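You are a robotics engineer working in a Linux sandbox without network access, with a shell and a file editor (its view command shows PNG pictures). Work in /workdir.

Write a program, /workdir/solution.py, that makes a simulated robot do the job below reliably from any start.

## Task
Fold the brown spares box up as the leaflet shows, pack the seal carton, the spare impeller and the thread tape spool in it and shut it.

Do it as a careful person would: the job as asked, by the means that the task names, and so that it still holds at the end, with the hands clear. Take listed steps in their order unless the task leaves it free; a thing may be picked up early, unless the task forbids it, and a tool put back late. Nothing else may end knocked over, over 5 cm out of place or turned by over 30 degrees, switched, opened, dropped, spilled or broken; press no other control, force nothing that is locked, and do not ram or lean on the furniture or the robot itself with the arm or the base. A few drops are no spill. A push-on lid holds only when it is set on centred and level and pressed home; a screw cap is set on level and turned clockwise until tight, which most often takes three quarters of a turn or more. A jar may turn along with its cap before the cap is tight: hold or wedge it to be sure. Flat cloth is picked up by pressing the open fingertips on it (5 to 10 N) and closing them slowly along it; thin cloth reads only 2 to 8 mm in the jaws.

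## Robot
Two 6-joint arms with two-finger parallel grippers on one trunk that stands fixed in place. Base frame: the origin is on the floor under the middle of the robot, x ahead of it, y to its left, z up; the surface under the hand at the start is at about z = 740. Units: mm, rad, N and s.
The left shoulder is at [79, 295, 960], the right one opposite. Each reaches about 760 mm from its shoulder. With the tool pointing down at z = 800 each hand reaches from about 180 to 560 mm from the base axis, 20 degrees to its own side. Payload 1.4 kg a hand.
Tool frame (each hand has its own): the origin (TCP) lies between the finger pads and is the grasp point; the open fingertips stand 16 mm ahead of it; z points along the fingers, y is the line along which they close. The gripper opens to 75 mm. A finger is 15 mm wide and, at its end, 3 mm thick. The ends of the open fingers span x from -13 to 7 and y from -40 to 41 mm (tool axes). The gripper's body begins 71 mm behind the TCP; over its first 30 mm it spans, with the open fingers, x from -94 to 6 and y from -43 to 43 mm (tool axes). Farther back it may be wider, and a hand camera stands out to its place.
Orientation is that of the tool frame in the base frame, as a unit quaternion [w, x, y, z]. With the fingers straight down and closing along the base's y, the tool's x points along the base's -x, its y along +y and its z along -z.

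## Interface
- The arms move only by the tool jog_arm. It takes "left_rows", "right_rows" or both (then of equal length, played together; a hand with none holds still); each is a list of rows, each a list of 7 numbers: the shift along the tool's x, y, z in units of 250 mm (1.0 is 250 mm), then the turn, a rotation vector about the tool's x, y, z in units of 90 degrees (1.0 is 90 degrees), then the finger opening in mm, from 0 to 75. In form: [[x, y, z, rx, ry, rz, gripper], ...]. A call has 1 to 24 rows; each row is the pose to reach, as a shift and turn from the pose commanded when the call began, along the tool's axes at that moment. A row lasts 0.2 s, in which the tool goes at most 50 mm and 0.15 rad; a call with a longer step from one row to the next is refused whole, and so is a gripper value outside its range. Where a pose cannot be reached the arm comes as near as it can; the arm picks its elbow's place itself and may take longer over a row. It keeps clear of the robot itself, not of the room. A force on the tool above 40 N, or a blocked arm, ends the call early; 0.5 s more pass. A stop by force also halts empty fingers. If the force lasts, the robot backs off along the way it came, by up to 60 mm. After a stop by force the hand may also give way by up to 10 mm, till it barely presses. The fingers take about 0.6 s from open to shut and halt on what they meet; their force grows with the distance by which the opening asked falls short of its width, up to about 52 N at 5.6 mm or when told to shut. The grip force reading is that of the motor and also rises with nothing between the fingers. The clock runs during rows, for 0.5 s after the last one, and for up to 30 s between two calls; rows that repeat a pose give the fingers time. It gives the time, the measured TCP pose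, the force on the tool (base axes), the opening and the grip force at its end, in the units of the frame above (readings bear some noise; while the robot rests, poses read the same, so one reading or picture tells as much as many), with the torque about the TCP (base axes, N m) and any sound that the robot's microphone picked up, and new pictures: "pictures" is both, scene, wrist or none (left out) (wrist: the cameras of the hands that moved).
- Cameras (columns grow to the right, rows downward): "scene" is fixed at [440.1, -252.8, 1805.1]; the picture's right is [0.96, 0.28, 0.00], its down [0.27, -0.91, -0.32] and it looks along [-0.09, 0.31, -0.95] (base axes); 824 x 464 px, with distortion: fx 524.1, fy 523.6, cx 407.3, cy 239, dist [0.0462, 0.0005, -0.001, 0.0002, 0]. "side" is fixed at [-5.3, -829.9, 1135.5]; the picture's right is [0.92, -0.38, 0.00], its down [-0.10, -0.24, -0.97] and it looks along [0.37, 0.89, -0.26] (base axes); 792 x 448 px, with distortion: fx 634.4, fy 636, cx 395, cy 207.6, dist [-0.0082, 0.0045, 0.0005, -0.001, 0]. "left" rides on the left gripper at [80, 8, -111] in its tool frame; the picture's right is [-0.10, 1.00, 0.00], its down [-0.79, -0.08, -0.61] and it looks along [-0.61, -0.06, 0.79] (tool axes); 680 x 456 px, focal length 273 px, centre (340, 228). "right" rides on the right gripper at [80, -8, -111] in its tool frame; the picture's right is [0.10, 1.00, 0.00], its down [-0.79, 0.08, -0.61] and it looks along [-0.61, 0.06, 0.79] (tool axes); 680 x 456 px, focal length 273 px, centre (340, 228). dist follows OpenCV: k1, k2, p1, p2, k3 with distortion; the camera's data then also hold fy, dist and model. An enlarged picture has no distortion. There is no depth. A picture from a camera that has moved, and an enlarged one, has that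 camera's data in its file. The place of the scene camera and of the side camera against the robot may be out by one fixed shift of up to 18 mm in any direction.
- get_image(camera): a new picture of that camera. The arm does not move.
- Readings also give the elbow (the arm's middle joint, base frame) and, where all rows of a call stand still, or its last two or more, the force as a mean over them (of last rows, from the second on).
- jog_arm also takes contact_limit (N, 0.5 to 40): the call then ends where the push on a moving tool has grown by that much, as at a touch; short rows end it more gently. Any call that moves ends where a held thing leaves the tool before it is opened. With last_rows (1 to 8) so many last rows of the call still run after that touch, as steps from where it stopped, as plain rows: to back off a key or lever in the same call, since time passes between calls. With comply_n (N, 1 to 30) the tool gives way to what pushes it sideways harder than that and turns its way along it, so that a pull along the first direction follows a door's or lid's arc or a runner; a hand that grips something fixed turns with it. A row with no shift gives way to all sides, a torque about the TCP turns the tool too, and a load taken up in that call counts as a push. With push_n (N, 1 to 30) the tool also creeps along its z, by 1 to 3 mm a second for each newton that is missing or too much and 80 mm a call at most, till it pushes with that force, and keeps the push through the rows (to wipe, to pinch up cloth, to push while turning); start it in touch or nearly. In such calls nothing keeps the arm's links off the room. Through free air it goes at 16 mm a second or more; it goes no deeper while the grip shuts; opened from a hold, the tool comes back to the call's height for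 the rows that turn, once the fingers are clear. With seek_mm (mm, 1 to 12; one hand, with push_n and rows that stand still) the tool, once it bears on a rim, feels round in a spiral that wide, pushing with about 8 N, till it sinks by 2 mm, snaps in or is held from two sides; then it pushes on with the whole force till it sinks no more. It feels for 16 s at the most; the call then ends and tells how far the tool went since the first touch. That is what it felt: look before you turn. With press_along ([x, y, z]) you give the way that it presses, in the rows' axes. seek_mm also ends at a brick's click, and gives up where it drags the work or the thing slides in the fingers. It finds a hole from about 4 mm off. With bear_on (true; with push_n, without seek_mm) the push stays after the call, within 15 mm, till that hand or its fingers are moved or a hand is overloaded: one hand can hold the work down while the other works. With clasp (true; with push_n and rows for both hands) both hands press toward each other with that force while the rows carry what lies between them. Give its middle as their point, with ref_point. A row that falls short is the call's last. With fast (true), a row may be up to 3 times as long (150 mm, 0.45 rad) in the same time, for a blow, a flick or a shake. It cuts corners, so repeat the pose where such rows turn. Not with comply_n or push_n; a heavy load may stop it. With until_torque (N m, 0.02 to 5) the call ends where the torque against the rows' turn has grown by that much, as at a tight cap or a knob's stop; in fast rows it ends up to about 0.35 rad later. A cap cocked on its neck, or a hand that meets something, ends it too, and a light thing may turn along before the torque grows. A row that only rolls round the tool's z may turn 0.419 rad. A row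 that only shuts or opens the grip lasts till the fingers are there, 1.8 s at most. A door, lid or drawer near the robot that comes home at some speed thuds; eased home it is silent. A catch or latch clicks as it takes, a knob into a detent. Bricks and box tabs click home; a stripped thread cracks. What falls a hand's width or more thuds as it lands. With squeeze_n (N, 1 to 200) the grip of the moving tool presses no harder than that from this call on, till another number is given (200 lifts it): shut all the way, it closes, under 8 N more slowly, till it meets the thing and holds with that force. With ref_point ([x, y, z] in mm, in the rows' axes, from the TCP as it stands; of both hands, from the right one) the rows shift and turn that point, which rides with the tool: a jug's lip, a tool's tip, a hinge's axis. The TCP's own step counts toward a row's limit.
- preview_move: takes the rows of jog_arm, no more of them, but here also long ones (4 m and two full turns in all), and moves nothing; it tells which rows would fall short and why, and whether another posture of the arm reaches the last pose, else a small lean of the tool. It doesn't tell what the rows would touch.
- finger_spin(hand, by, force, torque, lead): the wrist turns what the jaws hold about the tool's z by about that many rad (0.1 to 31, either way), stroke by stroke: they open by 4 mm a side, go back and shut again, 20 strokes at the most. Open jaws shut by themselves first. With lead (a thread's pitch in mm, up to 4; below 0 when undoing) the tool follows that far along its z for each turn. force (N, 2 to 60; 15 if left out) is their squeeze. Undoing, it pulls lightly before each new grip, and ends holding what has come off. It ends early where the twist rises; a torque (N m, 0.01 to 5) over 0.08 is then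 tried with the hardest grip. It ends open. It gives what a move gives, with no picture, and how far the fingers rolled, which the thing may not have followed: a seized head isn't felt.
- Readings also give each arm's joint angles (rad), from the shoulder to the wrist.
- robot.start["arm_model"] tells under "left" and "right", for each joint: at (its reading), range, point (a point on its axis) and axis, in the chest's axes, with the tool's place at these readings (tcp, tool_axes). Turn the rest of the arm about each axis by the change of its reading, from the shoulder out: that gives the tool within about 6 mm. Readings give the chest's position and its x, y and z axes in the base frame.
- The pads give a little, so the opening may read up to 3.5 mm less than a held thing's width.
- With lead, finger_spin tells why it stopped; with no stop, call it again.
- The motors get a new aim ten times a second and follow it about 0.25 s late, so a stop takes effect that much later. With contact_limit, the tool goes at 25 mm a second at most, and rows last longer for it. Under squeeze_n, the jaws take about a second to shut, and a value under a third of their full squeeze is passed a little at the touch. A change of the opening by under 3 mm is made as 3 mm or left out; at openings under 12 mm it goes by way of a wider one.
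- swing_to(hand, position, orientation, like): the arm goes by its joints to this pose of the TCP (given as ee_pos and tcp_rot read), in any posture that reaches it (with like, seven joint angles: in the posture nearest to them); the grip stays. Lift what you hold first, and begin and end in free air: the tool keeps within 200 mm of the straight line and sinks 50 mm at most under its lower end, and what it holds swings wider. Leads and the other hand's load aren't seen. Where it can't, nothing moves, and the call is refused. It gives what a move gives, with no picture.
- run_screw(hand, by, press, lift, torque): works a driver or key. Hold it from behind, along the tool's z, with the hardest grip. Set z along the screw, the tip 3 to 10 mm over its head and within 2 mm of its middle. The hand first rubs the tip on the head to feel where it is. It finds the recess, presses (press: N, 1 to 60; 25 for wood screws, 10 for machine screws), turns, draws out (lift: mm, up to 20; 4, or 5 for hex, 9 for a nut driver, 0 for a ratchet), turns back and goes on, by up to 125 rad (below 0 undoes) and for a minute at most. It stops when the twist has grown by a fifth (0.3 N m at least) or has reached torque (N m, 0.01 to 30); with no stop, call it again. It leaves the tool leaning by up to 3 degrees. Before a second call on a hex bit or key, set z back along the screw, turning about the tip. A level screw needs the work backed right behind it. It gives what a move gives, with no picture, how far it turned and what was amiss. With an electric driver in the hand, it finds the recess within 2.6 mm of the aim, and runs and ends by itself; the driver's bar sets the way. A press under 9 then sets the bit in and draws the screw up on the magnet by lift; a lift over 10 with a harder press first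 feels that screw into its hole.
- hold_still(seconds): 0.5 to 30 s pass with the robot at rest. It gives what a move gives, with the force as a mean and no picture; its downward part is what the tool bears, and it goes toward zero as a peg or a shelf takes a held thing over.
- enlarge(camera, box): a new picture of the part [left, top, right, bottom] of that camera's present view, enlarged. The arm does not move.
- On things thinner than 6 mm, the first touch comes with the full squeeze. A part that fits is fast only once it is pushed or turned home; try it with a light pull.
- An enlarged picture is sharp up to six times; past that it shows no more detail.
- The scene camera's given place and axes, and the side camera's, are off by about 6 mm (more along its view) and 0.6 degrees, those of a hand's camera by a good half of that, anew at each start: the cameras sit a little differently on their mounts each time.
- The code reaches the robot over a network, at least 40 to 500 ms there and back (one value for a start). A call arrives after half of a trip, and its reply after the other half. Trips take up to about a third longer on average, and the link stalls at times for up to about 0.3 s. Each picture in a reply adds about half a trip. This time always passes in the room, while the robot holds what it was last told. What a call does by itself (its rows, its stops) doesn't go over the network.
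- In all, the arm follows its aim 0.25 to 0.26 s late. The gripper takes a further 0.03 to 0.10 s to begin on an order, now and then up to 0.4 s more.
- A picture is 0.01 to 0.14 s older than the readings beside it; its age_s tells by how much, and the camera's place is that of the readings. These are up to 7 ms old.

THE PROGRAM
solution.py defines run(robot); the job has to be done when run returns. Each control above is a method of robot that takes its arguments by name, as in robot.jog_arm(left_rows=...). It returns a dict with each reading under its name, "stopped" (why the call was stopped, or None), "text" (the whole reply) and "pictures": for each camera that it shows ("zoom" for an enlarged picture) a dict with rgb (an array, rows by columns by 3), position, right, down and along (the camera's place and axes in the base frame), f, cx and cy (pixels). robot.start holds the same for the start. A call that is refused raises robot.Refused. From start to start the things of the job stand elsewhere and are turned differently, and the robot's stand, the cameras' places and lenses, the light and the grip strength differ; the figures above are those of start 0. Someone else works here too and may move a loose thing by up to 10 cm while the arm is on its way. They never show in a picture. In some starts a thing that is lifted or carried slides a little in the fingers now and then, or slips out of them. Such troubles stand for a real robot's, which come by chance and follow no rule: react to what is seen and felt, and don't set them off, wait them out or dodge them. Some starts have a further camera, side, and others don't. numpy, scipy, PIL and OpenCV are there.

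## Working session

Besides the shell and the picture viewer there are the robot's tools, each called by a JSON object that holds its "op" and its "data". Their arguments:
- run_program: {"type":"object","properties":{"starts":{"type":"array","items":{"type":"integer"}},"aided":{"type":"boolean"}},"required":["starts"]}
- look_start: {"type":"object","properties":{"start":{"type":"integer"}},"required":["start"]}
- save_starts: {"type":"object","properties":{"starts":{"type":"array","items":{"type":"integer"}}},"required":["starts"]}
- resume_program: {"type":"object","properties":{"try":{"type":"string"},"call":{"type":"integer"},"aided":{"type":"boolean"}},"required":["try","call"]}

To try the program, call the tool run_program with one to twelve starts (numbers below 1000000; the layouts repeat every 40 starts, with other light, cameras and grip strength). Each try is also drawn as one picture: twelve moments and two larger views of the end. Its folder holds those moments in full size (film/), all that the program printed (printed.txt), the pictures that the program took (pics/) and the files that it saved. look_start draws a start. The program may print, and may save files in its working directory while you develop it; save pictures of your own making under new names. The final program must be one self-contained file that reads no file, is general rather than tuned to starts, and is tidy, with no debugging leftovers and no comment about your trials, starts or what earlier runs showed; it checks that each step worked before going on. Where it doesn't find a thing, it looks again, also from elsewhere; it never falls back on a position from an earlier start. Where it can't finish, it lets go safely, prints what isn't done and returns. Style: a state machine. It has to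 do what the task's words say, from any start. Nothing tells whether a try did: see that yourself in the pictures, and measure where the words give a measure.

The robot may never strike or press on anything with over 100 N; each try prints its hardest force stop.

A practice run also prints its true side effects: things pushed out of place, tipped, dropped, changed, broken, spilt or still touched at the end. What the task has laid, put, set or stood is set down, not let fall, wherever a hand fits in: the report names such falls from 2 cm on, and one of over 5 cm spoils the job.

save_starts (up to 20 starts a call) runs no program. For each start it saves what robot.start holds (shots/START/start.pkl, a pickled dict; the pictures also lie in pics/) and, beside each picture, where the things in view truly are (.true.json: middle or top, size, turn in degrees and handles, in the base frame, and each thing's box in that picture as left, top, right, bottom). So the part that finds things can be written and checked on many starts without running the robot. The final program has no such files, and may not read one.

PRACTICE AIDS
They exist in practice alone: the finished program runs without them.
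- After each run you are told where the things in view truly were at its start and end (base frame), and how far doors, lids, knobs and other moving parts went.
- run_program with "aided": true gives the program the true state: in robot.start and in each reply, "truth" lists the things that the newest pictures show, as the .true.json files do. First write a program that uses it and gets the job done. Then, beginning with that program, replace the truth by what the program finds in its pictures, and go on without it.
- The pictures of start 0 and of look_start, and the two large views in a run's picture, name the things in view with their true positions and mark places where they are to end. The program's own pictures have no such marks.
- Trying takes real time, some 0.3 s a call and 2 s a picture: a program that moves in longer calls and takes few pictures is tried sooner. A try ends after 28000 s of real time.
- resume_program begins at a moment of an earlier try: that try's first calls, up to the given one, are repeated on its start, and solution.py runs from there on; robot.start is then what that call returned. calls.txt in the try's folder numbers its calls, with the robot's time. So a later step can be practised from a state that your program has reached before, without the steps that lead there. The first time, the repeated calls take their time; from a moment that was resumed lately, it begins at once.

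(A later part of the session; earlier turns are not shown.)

```bash
cd /workdir && sed -n 330,498p core.py
```

```text
            ab = ab * (1 + k[0] * r2 + k[1] * r2 * r2) + np.concatenate(
                [2 * k[2] * a * b + k[3] * (r2 + 2 * a * a), k[2] * (r2 + 2 * b * b) + 2 * k[3] * a * b], -1)
        return ab * self.focal + self.centre

    def hide(self, points, place, axes, radius):
        """Marks what balls about these points cover."""
        depth = (points - place) @ axes[2]
        near = depth > 20
        for (u, v), d in zip(self.pixels(points[near], place, axes).clip(-9e3, 9e3), depth[near]):
            cv2.circle(self.hidden, (int(u), int(v)), int(self.focal[0] * radius / d) + 2, 1, -1)

    def hide_hull(self, points, place, axes):
        hull = cv2.convexHull(self.pixels(points, place, axes).clip(-3e3, 3e3).astype('i4'))
        cv2.fillConvexPoly(self.hidden, hull, 1)
        cv2.polylines(self.hidden, [hull], True, 1, 12)

    def on_plane(self, pixels, height, place, axes):
        """Where the rays through these pixels meet a level plane."""
        ab = (np.asarray(pixels, float) - self.centre) / self.focal
        if self.lens is not None:
            ab = ab / (1 + self.lens[0] * (ab ** 2).sum(-1, keepdims=True) / (1 + 2 * self.lens[0] * (ab ** 2).sum(-1, keepdims=True)))
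        rays = ab @ axes[:2] + axes[2]
        return place + rays * (height - place[2]) / np.minimum(rays[..., 2:], -1e-3)

    def match(self, evidence, inside, outside, near, reach, steps, place, axes):
        """The place (x, y, yaw) within reach of `near` at which points inside and outside a thing best suit a picture of evidence."""
        evidence = np.pad(np.where(self.hidden, 0, evidence), 1)
        points, signs = np.vstack([inside, outside]), np.r_[np.ones(len(inside)), -np.ones(len(outside))]
        for step in steps:
            shifts = np.stack(np.meshgrid(*[np.arange(-r, r + 1, step) for r in reach[:2]], 0), -1).reshape(-1, 1, 3) + [*near[:2], BENCH]
            yaws, scores = near[2] + np.arange(-reach[2], reach[2] + 1e-3, step / 150), []
            for yaw in yaws:
                u, v = np.clip(self.pixels(points @ turn(Z, yaw).T + shifts, place, axes) + 1.5, 0, np.array(evidence.shape[::-1]) - 1).astype(int).T
                scores.append(signs @ evidence[v, u] / len(signs))
            i, j = np.unravel_index(np.argmax(scores), np.shape(scores))
            near, reach = np.array([*shifts[j, 0, :2], yaws[i]]), (step, step, step / 150)
        return near, scores[i][j]

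    def seek(self, pixels, normals, reach):
        """How far along each normal the card ends, and how sharply."""
        steps = np.arange(-reach - 2, reach + 3)
        where = (pixels[:, None] + steps[None, :, None] * normals[:, None]).transpose(2, 0, 1)[::-1]
        along = (normals * [1, -1]).T[:, :, None]
        brown = np.mean([map_coordinates(self.brown, where + k * along, order=1, mode='nearest') for k in (-4, -2, 0, 2, 4)], 0)
        fall = brown[:, :-2] - brown[:, 2:]
        fall[map_coordinates(self.hidden, where, order=0, mode='nearest')[:, 1:-1] > 0] = 0
        steps = steps[1:-1]
        best = (fall * np.exp(-.35 * (steps / reach) ** 2))[:, 1:-1].argmax(1) + 1
        a, b, c = (fall[np.arange(len(fall)), best + k] for k in (-1, 0, 1))
        return steps[best] + np.clip(.5 * (a - c) / np.minimum(a - 2 * b + c, -1e-6), -.5, .5), b

    def finger_apex(self, near):
        """The end of the dark finger that is expected at this pixel, or None."""
        x, y = int(near[0]) - 25, int(near[1]) - 20
        patch = cv2.GaussianBlur(self.rgb[y:y + 60, x:x + 50].astype('f4'), (0, 0), .6)
        patch = cv2.resize(patch, None, fx=4, fy=4, interpolation=cv2.INTER_CUBIC).max(2)
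        dark, bright = np.percentile(patch[-40:], 15), np.percentile(patch[:60], 30)
        mask = cv2.morphologyEx((patch < (dark + bright) / 2).astype('u1'), cv2.MORPH_OPEN, np.ones((7, 7)))
        count, labels, stats, _ = cv2.connectedComponentsWithStats(mask)
        if count < 2 or bright < 1.5 * dark:
            return None
        rows, columns = np.nonzero(labels == 1 + np.argmax(stats[1:, 4]))
        top = rows.min()
        if top < 6:
            return None
        return np.array([x + (columns[rows < top + 8].mean() + .5) / 4 - 1, y + (top + .5) / 4 - 1])


class Belief:
    """A Kalman filter for the joints' offsets, the cameras' mounts, the box's place and its creases' angles."""

    OFFSET = {'left': slice(0, 6), 'right': slice(6, 12)}
    PLAY = {'left': slice(12, 18), 'right': slice(18, 24)}
    MOUNT = {'left': slice(24, 30), 'right': slice(30, 36), 'scene': slice(36, 42)}
    BOX = slice(42, 45)
    CREASE = {name: 45 + i for i, name in enumerate(NAMES[1:])}
    SLACK = np.r_[[.008] * 12, [0] * 12, [1.5, 1.5, 1.5, .004, .004, .004] * 3, 4, 4, .015, [2] * 14]    # for doubt in the model
    APEXES = np.array([[5.7, -39.55, 16.5], [5.7, 39.55, 16.5]])

    def __init__(self):
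        offsets, mount = rad([1.2, 1.2, 1.2, 2.2, 2, 2.2]), [3, 3, 4.5, .007, .007, .007]
        self.x = np.zeros(59)
        self.P = np.diag(np.r_[offsets, offsets, [1e-4] * 12, mount, mount, [12, 12, 14, .011, .011, .011],
                               [300, 300, 3], [.1] * 14] ** 2)

    def renew(self, index, value, spread):
        """Forgets what was known about some entries."""
        self.x[index] = value
        self.P[index, :] = 0
        self.P[:, index] = 0
        index = np.arange(len(self.x))[index]
        self.P[index, index] = np.square(spread)

    def expect(self, spread=8, **angles):
        for name, angle in angles.items():
            self.renew(self.CREASE[name], angle, spread)

    def box_nudged(self, shift=6, angle=2):
        self.P[self.BOX, self.BOX] += np.diag([shift, shift, rad(angle)]) ** 2

    def offsets(self, hand, x=None):
        x = self.x if x is None else x
        return x[self.OFFSET[hand]] + x[self.PLAY[hand]]

    def box(self, x=None):
        bx, by, yaw = (self.x if x is None else x)[self.BOX]
        return turn(Z, yaw), np.array([bx, by, BENCH])

    def angles(self, x=None):
        x = self.x if x is None else x
        return {name: x[i] for name, i in self.CREASE.items()}

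    def spread(self, name):
        return np.sqrt(self.P[self.CREASE[name], self.CREASE[name]])

    def camera(self, view, x=None):
        """The true place and axes of a view's camera."""
        x = self.x if x is None else x
        mount = x[self.MOUNT[view.camera]]
        if view.camera == 'scene':
            return view.place + mount[:3], view.axes @ exp_rot(mount[3:]).T
        p, R = view.chain.links(view.q + self.offsets(view.camera, x))[:2]
        return p + R @ (view.mount + mount[:3]), view.mount_axes @ (R @ exp_rot(mount[3:])).T

    def jacobian(self, measure, x, entries):
        base, J = measure(x), None
        for i in entries:
            moved = x.copy()
            step = 1e-3 * np.sqrt(self.P[i, i]) + 1e-7
            moved[i] += step
            J = np.zeros((len(base), len(x))) if J is None else J
            J[:, i] = (measure(moved) - base) / step
        return base, J

    def posterior(self, J, weights, P):
        return np.linalg.solve(np.eye(len(P)) + P @ (J.T * weights) @ J, P)

    def update(self, measure, seen, noise, entries, gate=4):
        """Takes in a measurement unless it is too unlikely."""
        base, J = self.jacobian(measure, self.x, entries)
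        error = seen - base
        if error @ np.linalg.solve(J @ self.P @ J.T + noise ** 2 * np.eye(len(error)), error) > gate ** 2:
            return False
        self.P = self.posterior(J, noise ** -2, self.P)
        self.x = self.x + self.P @ J.T @ error / noise ** 2
        return True

    def see_fingers(self, view):
        """The open fingertips show how the camera sits on the hand."""
        index = self.MOUNT[view.camera]

        def measure(x):
            return view.pixels(self.APEXES, view.mount + x[index][:3], view.mount_axes @ exp_rot(x[index][3:]).T).ravel()

        seen = [view.finger_apex(near) for near in measure(self.x).reshape(2, 2)]
        return all(s is not None for s in seen) and self.update(
            measure, np.ravel(seen), 0.8, range(index.start, index.stop))

    def rim_pixels(self, view, x, panel, points):
        Rb, tb = self.box(x)
        poses = list(panel_poses(self.angles(x)).values())
        R, t = np.array([p[0] for p in poses])[panel], np.array([p[1] for p in poses])[panel]
        return view.pixels((np.einsum('nij,nj->ni', R, points) + t) @ Rb.T + tb, *self.camera(view, x))

    def silhouette(self, view, x):
        """Rim points at which the card should stand against something else, with their picture normals."""
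        (Rb, tb), (place, axes), poses = self.box(x), self.camera(view, x), panel_poses(self.angles(x))
        eye, panel = Rb.T @ (place - tb), RIM[:, 0].astype(int)
        R, t = (np.array([p[k] for p in poses.values()])[panel] for k in (0, 1))
```

```bash
cd /workdir && sed -n 1,330p job.py
```

```text
from itertools import compress, islice, product
from scipy.ndimage import distance_transform_edt
from scipy.sparse import csr_matrix
from scipy.sparse.csgraph import dijkstra
from core import *
from sv import *

# ---------------------------------------------------------------- ways of laying a hand on the box
# A pose is the place of the fingertips and the tool's axes, in the box frame.

FLAT_WIDTH = {'L': 54.7, 'R': 54.7, 'F': 55, 'I': 52.6, 'flap': 46.1, 'LW': 46, 'RW': 46}


def sin(angle):
    return np.sin(rad(angle))


def cos(angle):
    return np.cos(rad(angle))


def heading(angle):
    return np.array([cos(angle), sin(angle), 0])


def between(a, b, step):
    """Values from after a up to b, no more than step apart."""
    return np.linspace(a, b, int(abs(b - a) / step) + 2)[1:]


def springs_back_to(angle):
    """Where a crease comes to rest after it was held at this angle."""
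    return 0.635 * angle - 6


class Way:
    """One way to do a step: its cost, its telling poses with their finger openings, and the panels it touches."""

    cost, touches, rests = 0, (), ('base',)

    def keys(self):
        raise NotImplementedError


class Across(Way):
    """The jaws across the crease of a panel that lies flat: x runs outward from the crease, w up."""

    def __init__(self, name, side, lean, along=0):
        _, point, out, _ = PANELS[name]
        self.name, self.width, self.out = name, FLAT_WIDTH[name], np.array([*out, 0.])
        self.axis = np.cross(self.out, Z)
        self.origin = np.array([*point, 6 * abs(sin(lean))]) + along * self.axis
        self.R = upright(side * self.axis, lean)
        self.outer = np.sign(self.R[:, 1] @ self.out)
        self.cost, self.touches, self.rests = 0.3 * abs(lean), (name,), ('base', name)
        self.label = (name, side, lean, along)

    def pose(self, x, w, tilt, y=0):
        """The point that lies y outward of the middle between the tips is at (x, w); the hand tilts inward."""
        R = turn(self.axis, rad(tilt)) @ self.R
        return self.origin + x * self.out + w * Z - y * self.outer * R[:, 1], R

    def polar(self, radius, angle):
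        """The shut fingers lie along the panel."""
        return self.pose(radius * cos(angle), CARD / 2 + radius * sin(angle), angle - 90)


class Pinch(Across):
    """The inner finger holds the crease down while the outer one takes the edge up."""

    TILT = 44

    def keys(self):
        return [(self.pose(20, 30, -4), 75), (self.pose(20, 0, -4), 75), (self.pose(0, 3, Pinch.TILT, -26), 52),
                (self.pose(5, 45, 5, -37), 75)]


class Swing(Across):
    """The fingers take the lifted edge by its faces and turn it past upright."""

    TILT, FULL, PART = -25, 149, 104

    def __init__(self, name, side, lean, top):
        super().__init__(name, side, lean)
        self.top, self.cost = top, self.cost + (self.FULL - top) / 2
        self.label += (top,)

    def viewing(self):
        return self.pose(-25, 85, 15)

    def keys(self):
        return [(self.pose(self.width + 14, 40, self.TILT, 16), 32), (self.pose(self.width - 8, 6, self.TILT, 16), 32),
                *[(self.polar(self.width - 14, angle), 3) for angle in between(90, self.top, 35)],
                (self.polar(self.width + 15, 80), 40), (self.viewing(), 75)]


class Stand(Swing):
    """A pinch and then a swing."""

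    def keys(self):
        return Pinch.keys(self) + super().keys()


class Grasp(Way):
    """The fingers take a standing side, or one of its ears, by its faces from above."""

    GAP = 36

    def __init__(self, name, angles, flip, lean):
        self.name, self.angles, self.touches, self.cost = name, angles, (name, name[0]), 0.3 * abs(lean)
        up = np.array([1. if name[0] == 'R' else -1., 0, 0])
        self.point = 123 * up + {'': 0, 'B': 103, 'F': -103}[name[1:]] * Y + CARD / 2 * Z
        self.R = turn(Z, rad(lean)) @ np.array([flip * Y, np.cross(-up, flip * Y), -up]).T
        self.label = (name, flip, lean)

    def pose(self, back=0, **angles):
        R, t = panel_poses({**self.angles, **angles})[self.name]
        return R @ (self.point - back * self.R[:, 2]) + t, R @ self.R

    def keys(self):
        return [(self.pose(40), self.GAP), (self.pose(), self.GAP)]


class EarTurn(Grasp):
    """The jaws come down already turned a little; shutting them brings the ear there."""

    SIDE, FIRST, TOP = 87, 22, 148

    def at(self, angle, back=0):
        return self.pose(back, **{self.name[0]: self.SIDE, self.name: angle})

    def start(self):
        return min(self.angles[self.name] + self.FIRST, max(self.angles[self.name], 45))

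    def first(self, back=0):
        return self.pose(back, **{self.name: self.start()})

    def keys(self):
        return [(self.first(40), 62), (self.first(), 62), (self.at(80), 3), (self.at(self.TOP), 3), (self.at(80, 40), 24)]


class Hold(Way):
    """Both fingertips press the blank on the bench."""

    GAP = 70

    def __init__(self, panel, v, direction, lean):
        self.tip = np.array([0, v, CARD + 6 * abs(sin(lean))])
        self.R, self.cost, self.rests = upright(heading(direction), lean), 0.15 * abs(lean), ('base', panel)
        self.label = (panel, v, direction, lean)

    def pose(self, up=0):
        return self.tip + up * Z, self.R

    def keys(self):
        return [(self.pose(30), self.GAP), (self.pose(), self.GAP)]


def holds(*spots):
    return [Hold(*spot, direction, lean) for spot in spots for direction in range(0, 360, 30) for lean in (-15, 0, 20, 36)]


class Roll(Across):
    """The front wall: it is pushed up, its top crease is broken, and its inner wall is rolled over."""

    # the wall's angle, that of both top creases together, the hand's tilt, the opening, the push inward and downward
    RISE = np.array([(0, 22, -28, 0, 0, 0), (15, 38, -28, 0, 1.5, -1), (35, 45, -25, 0, 2, -.5), (60, 42, -20, 0, 2, .5),
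                     (85, 40, -15, 0, 2, 1.5)])
    TUCK = np.array([(25, 68, -20, 0, 0, 0), (45, 85, -20, 30, 2, 1), (65, 92, -18, 55, 2, 2), (85, 98, -12, 56, 2, 3), (90, 115, -4, 50, 1, 4),
                     (90, 135, 0, 40, 0, 4)])
    LOW, TOP = 14, 100

    def __init__(self, side, lean):
        super().__init__('F', side, lean)
        self.touches, self.rests = ('F', 'T', 'I', 'LF', 'RF'), ('base', 'F', 'I')

    def at(self, wall, bend, tilt, gap, off=0):
        """The inner fingertip on the inner wall, near its edge."""
        def ray(angle):
            return np.array([cos(angle), sin(angle)])
        slope = wall + bend
        edge = 55 * ray(wall) + 6.9 * ray(wall + np.interp(bend, [45, 68, 110], [10, 55, 88])) + 52.6 * ray(slope) + 1.5 * ray(slope - 90) + [0, 1.5]
        back = min(11, edge[1] - 6) * ray(max(slope, 102 + tilt)) if slope < 180 else 11 * ray(slope)
        return self.pose(*(edge - back + [off, 0]), tilt, -gap / 2 - 1.5 * (slope < 180)), gap

    def deep(self, wall, top, back=0):
        """The jaws hold the inner wall and the wall's top as one; their tips lie at the top crease."""
        slope = wall + top
        return self.pose(55.5 * cos(wall) + back * cos(slope), 1.5 + 55.5 * sin(wall) + back * sin(slope), slope - 90)

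    def keys(self):
        return ([self.at(0, 45, -28, 0, 25)] + [self.at(*k[:4]) for k in (*self.RISE[::2], *self.TUCK[1::2])] + [(self.pose(-3.5, w, 0), 40) for w in (7, 80)]
                + [(self.deep(52, 22, 80), 40), (self.deep(self.LOW, self.TOP), 3)])


def place_frames(places):
    """Rotations and shifts of box frames from rows of x, y and yaw."""
    c, s, zero = np.cos(places[:, 2]), np.sin(places[:, 2]), np.zeros(len(places))
    return np.stack([c, -s, zero, s, c, zero, zero, zero, zero + 1], -1).reshape(-1, 3, 3), np.c_[places[:, :2], zero + BENCH]


def outline_of(points, step=None):
    """The points that stand out when seen from above; with a step, the outermost one of each strip."""
    if step is None:
        return points[cv2.convexHull(points[:, :2].astype('f4'), returnPoints=False).ravel()]
    strips = [(points[points[:, 1 - k] // step == strip], k) for k in (0, 1) for strip in np.unique(points[:, 1 - k] // step)]
    return np.array([strip[end(strip[:, k])] for strip, k in strips for end in (np.argmin, np.argmax)])


# ---------------------------------------------------------------- where to do a step

class Planner:
    """Finds a hand and a way for a step, a place for the box at which there is one, and a route to that place."""

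    AXES = np.arange(220, 680, 20), np.arange(-380, 400, 20), rad(np.arange(0, 360, 10))
    CORNER, VOXEL, VOXELS = np.array([-100, -800, BENCH]), 8, (140, 200, 48)
    LEVER = np.array([1, 1, 170])       # a turn of one radian counts as so many millimetres

    def __init__(self, rig):
        self.rig, self.belief = rig, rig.belief
        self.edge = 150
        self.rest = {hand: (np.array([250, y, 960.]), upright(-X)) for hand, y in zip(HANDS, (480, -480))}
        self.resting = {hand: arm.chain.surface(arm.chain.solve(*self.rest[hand]), 75, KEPT_CLEAR) for hand, arm in rig.arms.items()}
        self.field = self.things = None

    def voxels(self, points):
        return tuple(np.moveaxis(np.clip((points - self.CORNER) / self.VOXEL + .5, 0, np.array(self.VOXELS) - 1).astype(int), -1, 0))

    def map_room(self):
        """Maps how far each point lies from the robot's trunk and from the things on the bench."""
        empty, self.things = np.ones(self.VOXELS, bool), cKDTree(np.vstack([self.CORNER, *self.rig.obstacles.values()]))
        empty[self.voxels(self.things.data)] = False
        points = np.moveaxis(np.indices(self.VOXELS), 0, -1) * self.VOXEL + self.CORNER
        self.field = np.minimum(distance_transform_edt(empty) * self.VOXEL, trunk_distance(points))

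    def room(self, points, places):
        """How far points that go with the box stay from all else."""
        R, t = place_frames(places)
        return self.field[self.voxels(points @ R.transpose(0, 2, 1) + t[:, None])].min(1)

    def on_bench(self, places, names):
        R, t = place_frames(places)
        return (R[:, 0, :2] @ np.vstack([PANELS[name][3] for name in names]).T + t[:, :1]).min(1) > self.edge - 5

    def free(self, places):
        """How much room the box has at these places; none where it would not lie safely on the bench."""
        points = panel_points(self.belief.angles())
        points = np.vstack([points[::60], outline_of(points), outline_of(points[points[:, 2] < 12], 20)])
        return np.where(self.on_bench(places + [25, 0, 0], ('base', 'B')), self.room(points, places), -1)

    def clear_of_box(self, ways):
        """Those ways in which the hand keeps off the panels that it is not to touch."""
        angles, trees, kept = self.belief.angles(), {}, []
        for way in ways:
            if way.touches not in trees:
                points = panel_points(angles, [name for name in NAMES if name not in way.touches])
                trees[way.touches] = cKDTree(np.vstack([points[points[:, 2] > 12], [0, 0, 1e4]]))
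            poses, way.gaps = zip(*way.keys())
            way.tips, way.turns = map(np.array, zip(*poses))
            hands = np.array([(hand_points(gap) - TIP * Z) @ R.T + tip for (tip, R), gap in zip(poses, way.gaps)])
            way.points = hands.reshape(-1, 3)
            room = trees[way.touches].query(way.points, distance_upper_bound=20)[0].min()
            if room > 6 and hands[:, -len(HAND_BODY):, 2].min() > 10:
                way.penalty = way.cost + 20 - min(room, 20)
                way.outline = np.vstack([outline_of(way.points[way.points[:, 2] < top]) for top in (way.points[:, 2].min() + 25, 125, 999)
                                         if top > way.points[:, 2].min()])
                kept.append(way)
        return kept

    def pair(self, ways, holding):
        """Notes for each way which holds leave it room."""
        for way in ways:
            tree = cKDTree(way.points)
            way.holds = np.array([tree.query(hold.points[::3], distance_upper_bound=30)[0].min() > 22 for hold in holding], bool)

    def joints(self, hand, way, places):
        R, t = place_frames(places)
        q, slack = self.rig.arms[hand].chain.inverse(way.tips @ R.transpose(0, 2, 1) + t[:, None], R[:, None] @ way.turns,
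                                                     self.belief.offsets(hand))
        return q, slack.min(1)

    def reaches(self, hand, ways, places, wanted):
        """For each way and place, whether the hand gets there."""
        good = np.zeros((len(ways), len(places)), bool)
        for row, way in zip(good, ways):
            left = np.flatnonzero(self.on_bench(places - [100 * wanted, 0, 0], way.rests))
            left = left[self.joints(hand, way, places[left])[1] > wanted]
            row[left] = self.room(way.outline, places[left]) > 8 + 70 * wanted
        return good

    def ranked(self, hand, ways, place, avoid, wanted):
        """The ways that this hand can take at a place, the best first, each with its worth and the arm's joints."""
        trees = self.things, cKDTree(avoid)
        tried = [(way, *self.joints(hand, way, place)) for way, good in zip(ways, self.reaches(hand, ways, place, wanted)) if good[0]]
        for way, q, slack in sorted(tried, key=lambda entry: entry[0].penalty - min(100 * entry[2][0], 30))[:20]:
            room = min(self.rig.clearance(hand, k, gap, trees, False) for k, gap in zip(q[0], way.gaps))
            if room > 8 + 70 * wanted:
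                yield min(100 * slack[0], 30) - way.penalty + min(room - 30, 0), way, q[0]

    def at(self, place, ways, holding, wanted):
        """The working hand, its way and the other hand's hold; or None."""
        place, choices = np.atleast_2d(place), []
        for hand in HANDS:
            for worth, way, q in islice(self.ranked(hand, ways, place, self.resting[other(hand)], wanted), 3):
                if not holding:
                    choices.append((worth, hand, way, None))
                    continue
                swept = np.vstack([self.rig.arms[hand].chain.surface(k, gap, KEPT_CLEAR) for k, gap in zip(q, way.gaps)])
                holds_left = list(compress(holding, way.holds))
                choices += [(min(worth, other_worth), hand, way, hold) for other_worth, hold, _ in
                            islice(self.ranked(other(hand), holds_left, place, swept, wanted), 3)]
        return max(choices, key=lambda choice: choice[0])[1:] if choices else None

    def change(self, start, goal):
        change = goal - start
        change[..., 2] = (change[..., 2] + np.pi) % (2 * np.pi) - np.pi
        return change

    def standing_sides(self):
        return [name for name in 'LR' if self.belief.angles()[name] > 48]

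    def routes(self):
        """The cost of sliding the box to each place of a grid, and each place's forerunner. Only a standing side turns it."""
        here, turns = self.belief.x[Belief.BOX], (-1, 0, 1) if self.standing_sides() else (0,)
        self.grid = np.stack(np.meshgrid(*self.AXES, indexing='ij'), -1).reshape(-1, 3) + [0, 0, here[2]]
        room, shape = self.free(self.grid), [len(axis) for axis in self.AXES]
        reached = np.min([np.linalg.norm(self.grid[:, :2] - arm.chain.foot[:2], axis=1) for arm in self.rig.arms.values()], 0) < 640
        distance = np.linalg.norm(self.change(here, self.grid) * self.LEVER, axis=1)
        usable = reached & (room >= np.minimum(max(self.free(here[None])[0], 0) + distance / 8 - 4, 14))
        cells, index = np.indices(shape).reshape(3, -1).T, np.arange(len(room))
```

```bash
cd /workdir && sed -n 330,660p job.py
```

```text
        cells, index = np.indices(shape).reshape(3, -1).T, np.arange(len(room))
        near = np.flatnonzero(usable & (distance < 45) & np.isin((cells[:, 2] + 1) % shape[2] - 1, turns))
        links = [(np.full(len(near), len(room)), near, distance[near] + 1)]
        for step in product((-1, 0, 1), (-1, 0, 1), turns):
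            to = np.ravel_multi_index((cells + step).T, shape, mode=('clip', 'clip', 'wrap'))
            keep = usable & usable[to] & (to != index)
            length = np.linalg.norm(self.change(self.grid[keep], self.grid[to[keep]]) * self.LEVER, axis=1)
            links.append((index[keep], to[keep], length * np.interp(room[to[keep]], [10, 35], [3, 1])))
        source, target, cost = map(np.concatenate, zip(*links))
        cost, before = dijkstra(csr_matrix((cost, (source, target)), (len(room) + 1,) * 2), indices=len(room), return_predecessors=True)
        return np.where(room > 16, cost[:-1], np.inf), before

    def station(self, ways, holding, wanted):
        """A route to the nearest place at which one of the ways can be taken, or None."""
        cost, before = self.routes()
        order = np.argsort(cost)[:np.isfinite(cost).sum()]
        failed = np.full((1, 3), 1e4)
        for cells in np.array_split(order, len(order) // 1000 + 1):
            good = np.zeros(len(cells), bool)
            for hand in HANDS:
                works = self.reaches(hand, ways, self.grid[cells], wanted)
                left = np.flatnonzero(works.any(0))
                held = not holding or np.array([way.holds for way in ways]) @ self.reaches(other(hand), holding, self.grid[cells[left]], wanted)
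                good[left] |= (works[:, left] & held).any(0)
            for cell in cells[good]:
                if len(failed) > 60 or np.linalg.norm(self.change(self.grid[cell], failed) * self.LEVER, axis=1).min() < 38:
                    continue
                if self.at(self.grid[cell], ways, holding, wanted):
                    route = [cell]
                    while before[route[0]] < len(self.grid):
                        route.insert(0, before[route[0]])
                    return self.grid[route]
                failed = np.vstack([failed, self.grid[cell]])
        return None

    def path(self, goal):
        """Places on the straight way from where the box is to the goal."""
        start = self.belief.x[Belief.BOX]
        change = self.change(start, goal)
        return start + np.linspace(0, 1, int(np.linalg.norm(change * self.LEVER) / 14) + 2)[:, None] * change

    def carrier(self, route):
        """The farthest place of a route to which one hand can slide the box, with that hand and its hold."""
        angles = self.belief.angles()
        holding = self.clear_of_box([Grasp(name, angles, flip, lean) for name in self.standing_sides() for flip in (1, -1)
                                     for lean in (-30, -15, 0, 15, 30)] or holds(('base', 25)))
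        for goal in route[::-1]:
            path = self.path(goal)
            room = self.free(path)
            if len(route) > 1 and room.min() < min(room[0] - 5, 12):
                continue
            tried = [(way.penalty - min(100 * self.joints(hand, way, path)[1].min(), 30), hand, way) for hand in HANDS
                     for way, good in zip(holding, self.reaches(hand, holding, path[::-1][::2], .08)) if good.all()]
            for _, hand, way in sorted(tried, key=lambda entry: entry[0])[:12]:
                trees = self.things, cKDTree(self.resting[other(hand)])
                q, slack = self.joints(hand, way, path)
                if slack.min() > .08 and min(self.rig.clearance(hand, k, way.GAP, trees, False) for k in q[::3, 1]) > 12:
                    return goal, hand, way
        raise Trouble('neither hand can slide the box')


# ---------------------------------------------------------------- the steps

class Folder:
    """Folds the box."""

    def __init__(self, rig):
        self.rig, self.belief, self.planner = rig, rig.belief, Planner(rig)

    def note(self, *args, **options):
        pass

    def leg(self, pose, **options):
        R, t = self.belief.box()
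        return dict(tip=R @ pose[0] + t, R=R @ pose[1], **options)

    def approach(self, hand, pose, grip):
        """Goes to a pose by the box and looks at it from there."""
        self.rig.travel(hand, **self.leg(pose), grip=grip)
        before = self.belief.x[Belief.BOX].copy()
        self.check(hand)
        if np.linalg.norm(self.planner.change(before, self.belief.x[Belief.BOX]) * Planner.LEVER) > 22:
            raise Trouble('the box has been moved')

    def check(self, hand, guesses=({},)):
        found = self.rig.look(hand, guesses)
        if not found:
            raise Trouble('the box does not look as expected')
        return found

    def park(self, hand):
        tip, R = self.planner.rest[hand]
        if np.linalg.norm(self.rig.tip(hand)[0] - tip) > 40:
            self.rig.travel(hand, tip, R, 75)

    def dwell(self, seconds):
        self.rig.take(self.rig.robot.hold_still(seconds=seconds))

    def has_card(self, hand):
        return 1 < self.rig.arms[hand].gap < 5

    def prepare(self, ways, holding=()):
        """Chooses how to do a step, having first slid the box to where it can be done."""
        planner = self.planner
        planner.map_room()
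        ways, holding = planner.clear_of_box(ways), planner.clear_of_box(holding)
        planner.pair(ways, holding)
        for count in range(7):
            choice = planner.at(self.belief.x[Belief.BOX], ways, holding, .07 if count else .12)
            if choice:
                self.note('plan', choice[0], choice[1].label, choice[2] and choice[2].label)
                self.park(other(choice[0]))
                return choice
            routes = (planner.station(ways, holding, wanted) for wanted in (.22, .14, .09))
            route = next((route for route in routes if route is not None), None)
            if route is None:
                break
            self.slide(*planner.carrier(route))
        raise Trouble('there is no place at which the hands reach the box')

    def slide(self, goal, hand, way):
        """Slides the box over the bench: by a standing side, or under two fingertips while it is flat."""
        rig, by_side = self.rig, isinstance(way, Grasp)
        self.note('slide', hand, way.label, goal[:2], deg(goal[2]))
        self.park(other(hand))
        if by_side:
            self.approach(hand, way.pose(40), way.GAP)
            way.angles = self.belief.angles()
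            rig.move(hand, self.leg(way.pose(), step=10), dict(grip=0, rows=5))
            if not self.has_card(hand):
                raise Trouble('the side is not between the fingers')
        else:
            self.hold(hand, way, 5)
        rows, path = [], self.planner.path(goal)
        force = 0 * Z if by_side else 2 * unit([*(path[-1] - path[0])[:2], 0]) - 5 * Z
        for place in path[1:]:
            self.belief.x[Belief.BOX] = place
            rows += rig.line(hand, **self.leg(way.pose()), force=force)
        rig.play(hand, rows)
        if by_side:
            rig.move(hand, dict(rows=2), dict(grip=30, rows=4), self.leg(way.pose(45)), dict(grip=75, rows=2))
        else:
            rig.move(hand, dict(rows=2), dict(force=-2 * Z, rows=4))
            self.let_go(hand, way)
        self.measure(hand)

    def hold(self, hand, way, press=12):
        self.approach(hand, way.pose(30), way.GAP)
        self.rig.move(hand, self.leg(way.pose(6)), self.leg(way.pose(-2), step=3))
        self.rig.move(hand, self.leg(way.pose(), force=-press * Z))

    def let_go(self, hand, way):
        self.rig.move(hand, dict(force=0 * Z), self.leg(way.pose(30)))

    def measure(self, hand, spread=8, otherwise=(), **expected):
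        """Looks how far the creases stand after a step that may also have nudged the box."""
        self.belief.expect(spread, **expected)
        self.belief.box_nudged()
        found = self.check(hand, [{}, *otherwise])
        self.note(' seen', {n: f'{self.belief.angles()[n]:.0f}+-{self.belief.spread(n):.1f}' for n in expected}, f'fit {found:.2f}', truth=True)

    def pinch(self, hand, way):
        """Lifts the edge of a flat panel so that it stays off the bench."""
        rig, arm, width, tilt = self.rig, self.rig.arms[hand], way.width, -4
        middle = width + 5 - 37.5

        def tilting_moment():
            moment = arm.moment - np.cross(TIP * arm.pose[1][:, 2] / 1000, arm.felt)
            return -moment @ self.belief.box()[0] @ way.axis

        def rolled(tilt, gap):
            pose = way.pose(middle - gap / 2, 3, tilt, -gap / 2)
            return self.leg(pose, force=-7 / max(np.hypot(*pose[1][:2, 2]), .44) * Z, point=-way.outer * gap / 2 * Y)

        self.approach(hand, way.pose(middle, 30, tilt), 75)
        rig.move(hand, self.leg(way.pose(middle, 8, tilt)), self.leg(way.pose(middle, -1.5, tilt), step=3))
        rig.move(hand, self.leg(way.pose(middle, 1, tilt), force=-16 * Z))
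        for count in range(16):     # until both fingertips bear
            outer_bears = tilting_moment() <= -.3
            if count and not outer_bears:
                break
            tilt += .5 if outer_bears else -2
            rig.move(hand, self.leg(way.pose(middle, 1, tilt), rows=2))
        if tilting_moment() > .1:
            tilt -= .5
            rig.move(hand, self.leg(way.pose(middle, 1, tilt), rows=2))
        rig.move(hand, dict(grip=width + 14, rows=2))
        rig.move(hand, dict(grip=width + 9, rows=2))
        rig.move(hand, dict(grip=width - 8, rows=8), squeeze_n=14)
        gap, gaps, level = arm.gap, [arm.gap], tilt
        for goal in (20, 32, Pinch.TILT):
            rig.move(hand, *[rolled(t, gap) for t in between(tilt, goal, 4)])
            tilt = goal
            gaps.append(arm.gap)
            if arm.gap < width - 7:
                break
        else:
            self.dwell(6)
        self.note('pinched', level, count, gaps, truth=True)
        rig.move(hand, *[rolled(t, gap) for t in between(tilt, 20, 5)])
        arm.grip = arm.gap
        rig.move(hand, dict(grip=75, force=0 * Z, rows=3), self.leg(way.pose(middle - gap / 2, 25, 15, -37)),
                 self.leg(way.pose(5, 45, 5, -37)), squeeze_n=200)
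        self.measure(hand, **{way.name: 18})

    def swing(self, hand, way):
        """Takes a lifted panel by its faces and bends it so far that it stays nearly upright."""
        rig, tilt = self.rig, way.TILT
        angle = self.belief.angles()[way.name]
        edge_x, edge_w = way.width * cos(angle), way.width * sin(angle)
        depth = min((edge_w - 5) / cos(tilt), 20)
        top = way.top if depth > 10 else 75       # a shallow hold only serves to raise the edge further
        x, w, radius = edge_x + depth * sin(tilt), edge_w - depth * cos(tilt), way.width - depth

        def outer_tip(x, w, **options):
            return self.leg(way.pose(x, w, tilt, 16), **options)

        self.approach(hand, way.pose(x + 22, edge_w + 20, tilt, 16), 32)
        rig.move(hand, outer_tip(x + 10, w + 4, step=8), outer_tip(x + 6, w, step=4))
        rig.settle(hand, 1.5)
        rig.move(hand, outer_tip(x - 1, w, step=3))
        rig.settle(hand)
        rig.move(hand, dict(grip=0, rows=5), squeeze_n=10)
        rig.move(hand, self.leg(way.polar(radius - 1, 90 + tilt), step=4), dict(rows=2), squeeze_n=200)
        angle, held = 90 + tilt, self.has_card(hand)
        if held:
            rig.move(hand, *[self.leg(way.polar(radius, a), force=-np.interp(a, [100, 130], [3, 6]) * Z)
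                             for a in between(angle, top, 4)])
            self.dwell(12 if top > 120 else 5)
            self.note(' held', depth, hand=hand, truth=True)
            angle = max(springs_back_to(top), 90 + tilt)
            rig.move(hand, *[self.leg(way.polar(radius, a), force=0 * Z) for a in between(top, angle, 4)])
        rig.move(hand, dict(grip=24, rows=4), self.leg(way.polar(way.width + 15, angle)), self.leg(way.viewing(), grip=75))
        if held and way.name in 'LR' and top == way.FULL:      # the ears have rubbed on the walls beside them
            self.belief.expect(4, **{way.name + ear: -11 for ear in 'FB'})
        self.measure(hand, 6, [{way.name: a} for a in (20, 40, 62)], **{way.name: springs_back_to(top) if held else 20})

    def lift_edge(self, hand, way):
        for _ in range(5):
            if way.width * sin(self.belief.angles()[way.name]) > 12.5:
                return
            self.pinch(hand, way)
        raise Trouble(f'the edge of panel {way.name} does not come up')

    def stand(self, names):
        """Stands up whichever of these panels is handiest; the first side may only be raised enough to turn the box by."""
        angles, tops = self.belief.angles(), [Swing.FULL] + [Swing.PART] * (not self.planner.standing_sides())
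        hand, way, _ = self.prepare([(Swing if angles[name] > 17 else Stand)(name, side, lean, top) for name in names
                                     for side in (1, -1) for lean in (-12, 0, 12, 25, 35) for top in tops])
        self.lift_edge(hand, way)
        self.swing(hand, way)

    def turn_an_ear(self, names):
        angles = self.belief.angles()
        spots = [('lid', 150), ('lid', 205)] + ([('F', -85), ('I', -150)] if angles['I'] < 5 else [('B', 100)])
        hand, way, hold = self.prepare([EarTurn(name, angles, flip, lean) for name in names for flip in (1, -1)
                                        for lean in (-12, 0, 12)], holds(*spots))
        self.park(hand)
        self.hold(other(hand), hold)
        self.turn_ear(hand, way)
        self.let_go(other(hand), hold)
        return way.name

    def turn_ear(self, hand, way):
        rig, side = self.rig, way.name[0]
        self.approach(hand, way.first(40), 62)
        way.angles = self.belief.angles()
        start, rest = way.start(), springs_back_to(way.TOP)
        rig.move(hand, self.leg(way.first(), step=10), dict(grip=0, rows=7))
        rig.move(hand, self.leg(way.at(start), rows=2), *[self.leg(way.at(a)) for a in between(start, way.TOP, 5)])
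        self.dwell(12)
        self.note(' turned', hand=hand, truth=True)
        rig.move(hand, *[self.leg(way.at(a)) for a in between(way.TOP, rest, 5)])
        rig.move(hand, dict(grip=24, rows=4), self.leg(way.at(rest, 40)), dict(grip=75, rows=2))
        self.measure(hand, 3, **{way.name: rest, side: way.SIDE})

    def push_along(self, hand, way, path):
        rig = self.rig
        rig.move(hand, self.leg(way.at(*path[0, :4], 12)[0], step=8), self.leg(way.at(*path[0, :4])[0], step=4))
        inward = self.belief.box()[0] @ Y
        for a, b in zip(path, path[1:]):
            rig.move(hand, *[self.leg(way.at(*k[:4])[0], grip=k[3], force=k[4] * inward - k[5] * Z, point=-way.outer * k[3] / 2 * Y)
                             for k in np.linspace(a, b, 6)[1:]])
            self.note(' roll', b, self.belief.box()[0].T @ (rig.tip(hand)[0] - self.leg(way.at(*b[:4])[0])['tip']), hand=hand, truth=True)

    def raise_wall(self, hand, way):
        rig, path = self.rig, way.RISE.copy()
        self.approach(hand, way.at(0, 45, *path[0, 2:4], 25)[0], 0)
        path[0, 1] = self.belief.angles()['T'] + self.belief.angles()['I']
        self.push_along(hand, way, path)
        self.dwell(6)
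        rig.move(hand, self.leg(way.at(65, 30, -15, 0)[0], force=0 * Z, step=8), self.leg(way.at(50, 22, -15, 0, 15)[0], step=8),
                 self.leg(way.deep(52, 22, 80)), dict(grip=75, rows=2))
        self.belief.expect(1.5, T=2)
        self.measure(hand, F=50, I=22)

    def break_top(self, hand, way):
        rig, angles = self.rig, self.belief.angles()
        wall, top = angles['F'], angles['T'] + .88 * angles['I']
        self.approach(hand, way.deep(wall, top, 80), 40)
        rig.move(hand, self.leg(way.deep(wall, top), step=10), dict(grip=0, rows=6))
        self.note(' deep', self.belief.box()[0].T @ (rig.tip(hand)[0] - self.leg(way.deep(wall, top))['tip']), hand=hand, truth=True)
        for a, b in ((0, .33), (.33, .66), (.66, 1)):
            legs = []
            for s in between(a, b, .05):
                w, t = wall + s * (way.LOW - wall), top + s * (way.TOP - top)
                legs.append(self.leg(way.deep(w, t), force=min(2 + 10 * s, 6) * self.belief.box()[0] @ (sin(w) * way.out - cos(w) * Z)))
            rig.move(hand, *legs)
            self.note(' top', w, t, self.belief.box()[0].T @ (rig.tip(hand)[0] - legs[-1]['tip']), hand=hand, truth=True)
        self.dwell(10)
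        self.note(' top', hand=hand, truth=True)
        rig.move(hand, self.leg(way.deep(25, 60), force=0 * Z, step=3), dict(grip=36, rows=4), self.leg(way.deep(25, 62, 80)), dict(grip=75, rows=2))
        self.measure(hand, F=28, T=55, I=12)

    def tuck(self, hand, way):
        path, angles = way.TUCK.copy(), self.belief.angles()
        path[0, :2] = angles['F'], angles['T'] + angles['I']
        self.approach(hand, way.at(*path[0, :4], 30)[0], 0)
        self.push_along(hand, way, path)
        self.rig.move(hand, self.leg(way.pose(2.5, 7, 0, 18), grip=36, step=3), dict(force=0 * Z, rows=2))
        self.note(' down', hand=hand, truth=True)
        self.rig.move(hand, self.leg(way.pose(2.5, 7, 0, 6), grip=12, rows=10))
        self.note(' shut', hand=hand, truth=True)

    def roll(self):
        hand, way, hold = self.prepare([Roll(side, lean) for side in (1, -1) for lean in (0, 10)], holds(('B', 100), ('lid', 150)))
        self.park(hand)
        self.hold(other(hand), hold)
        return hand, way, hold
```

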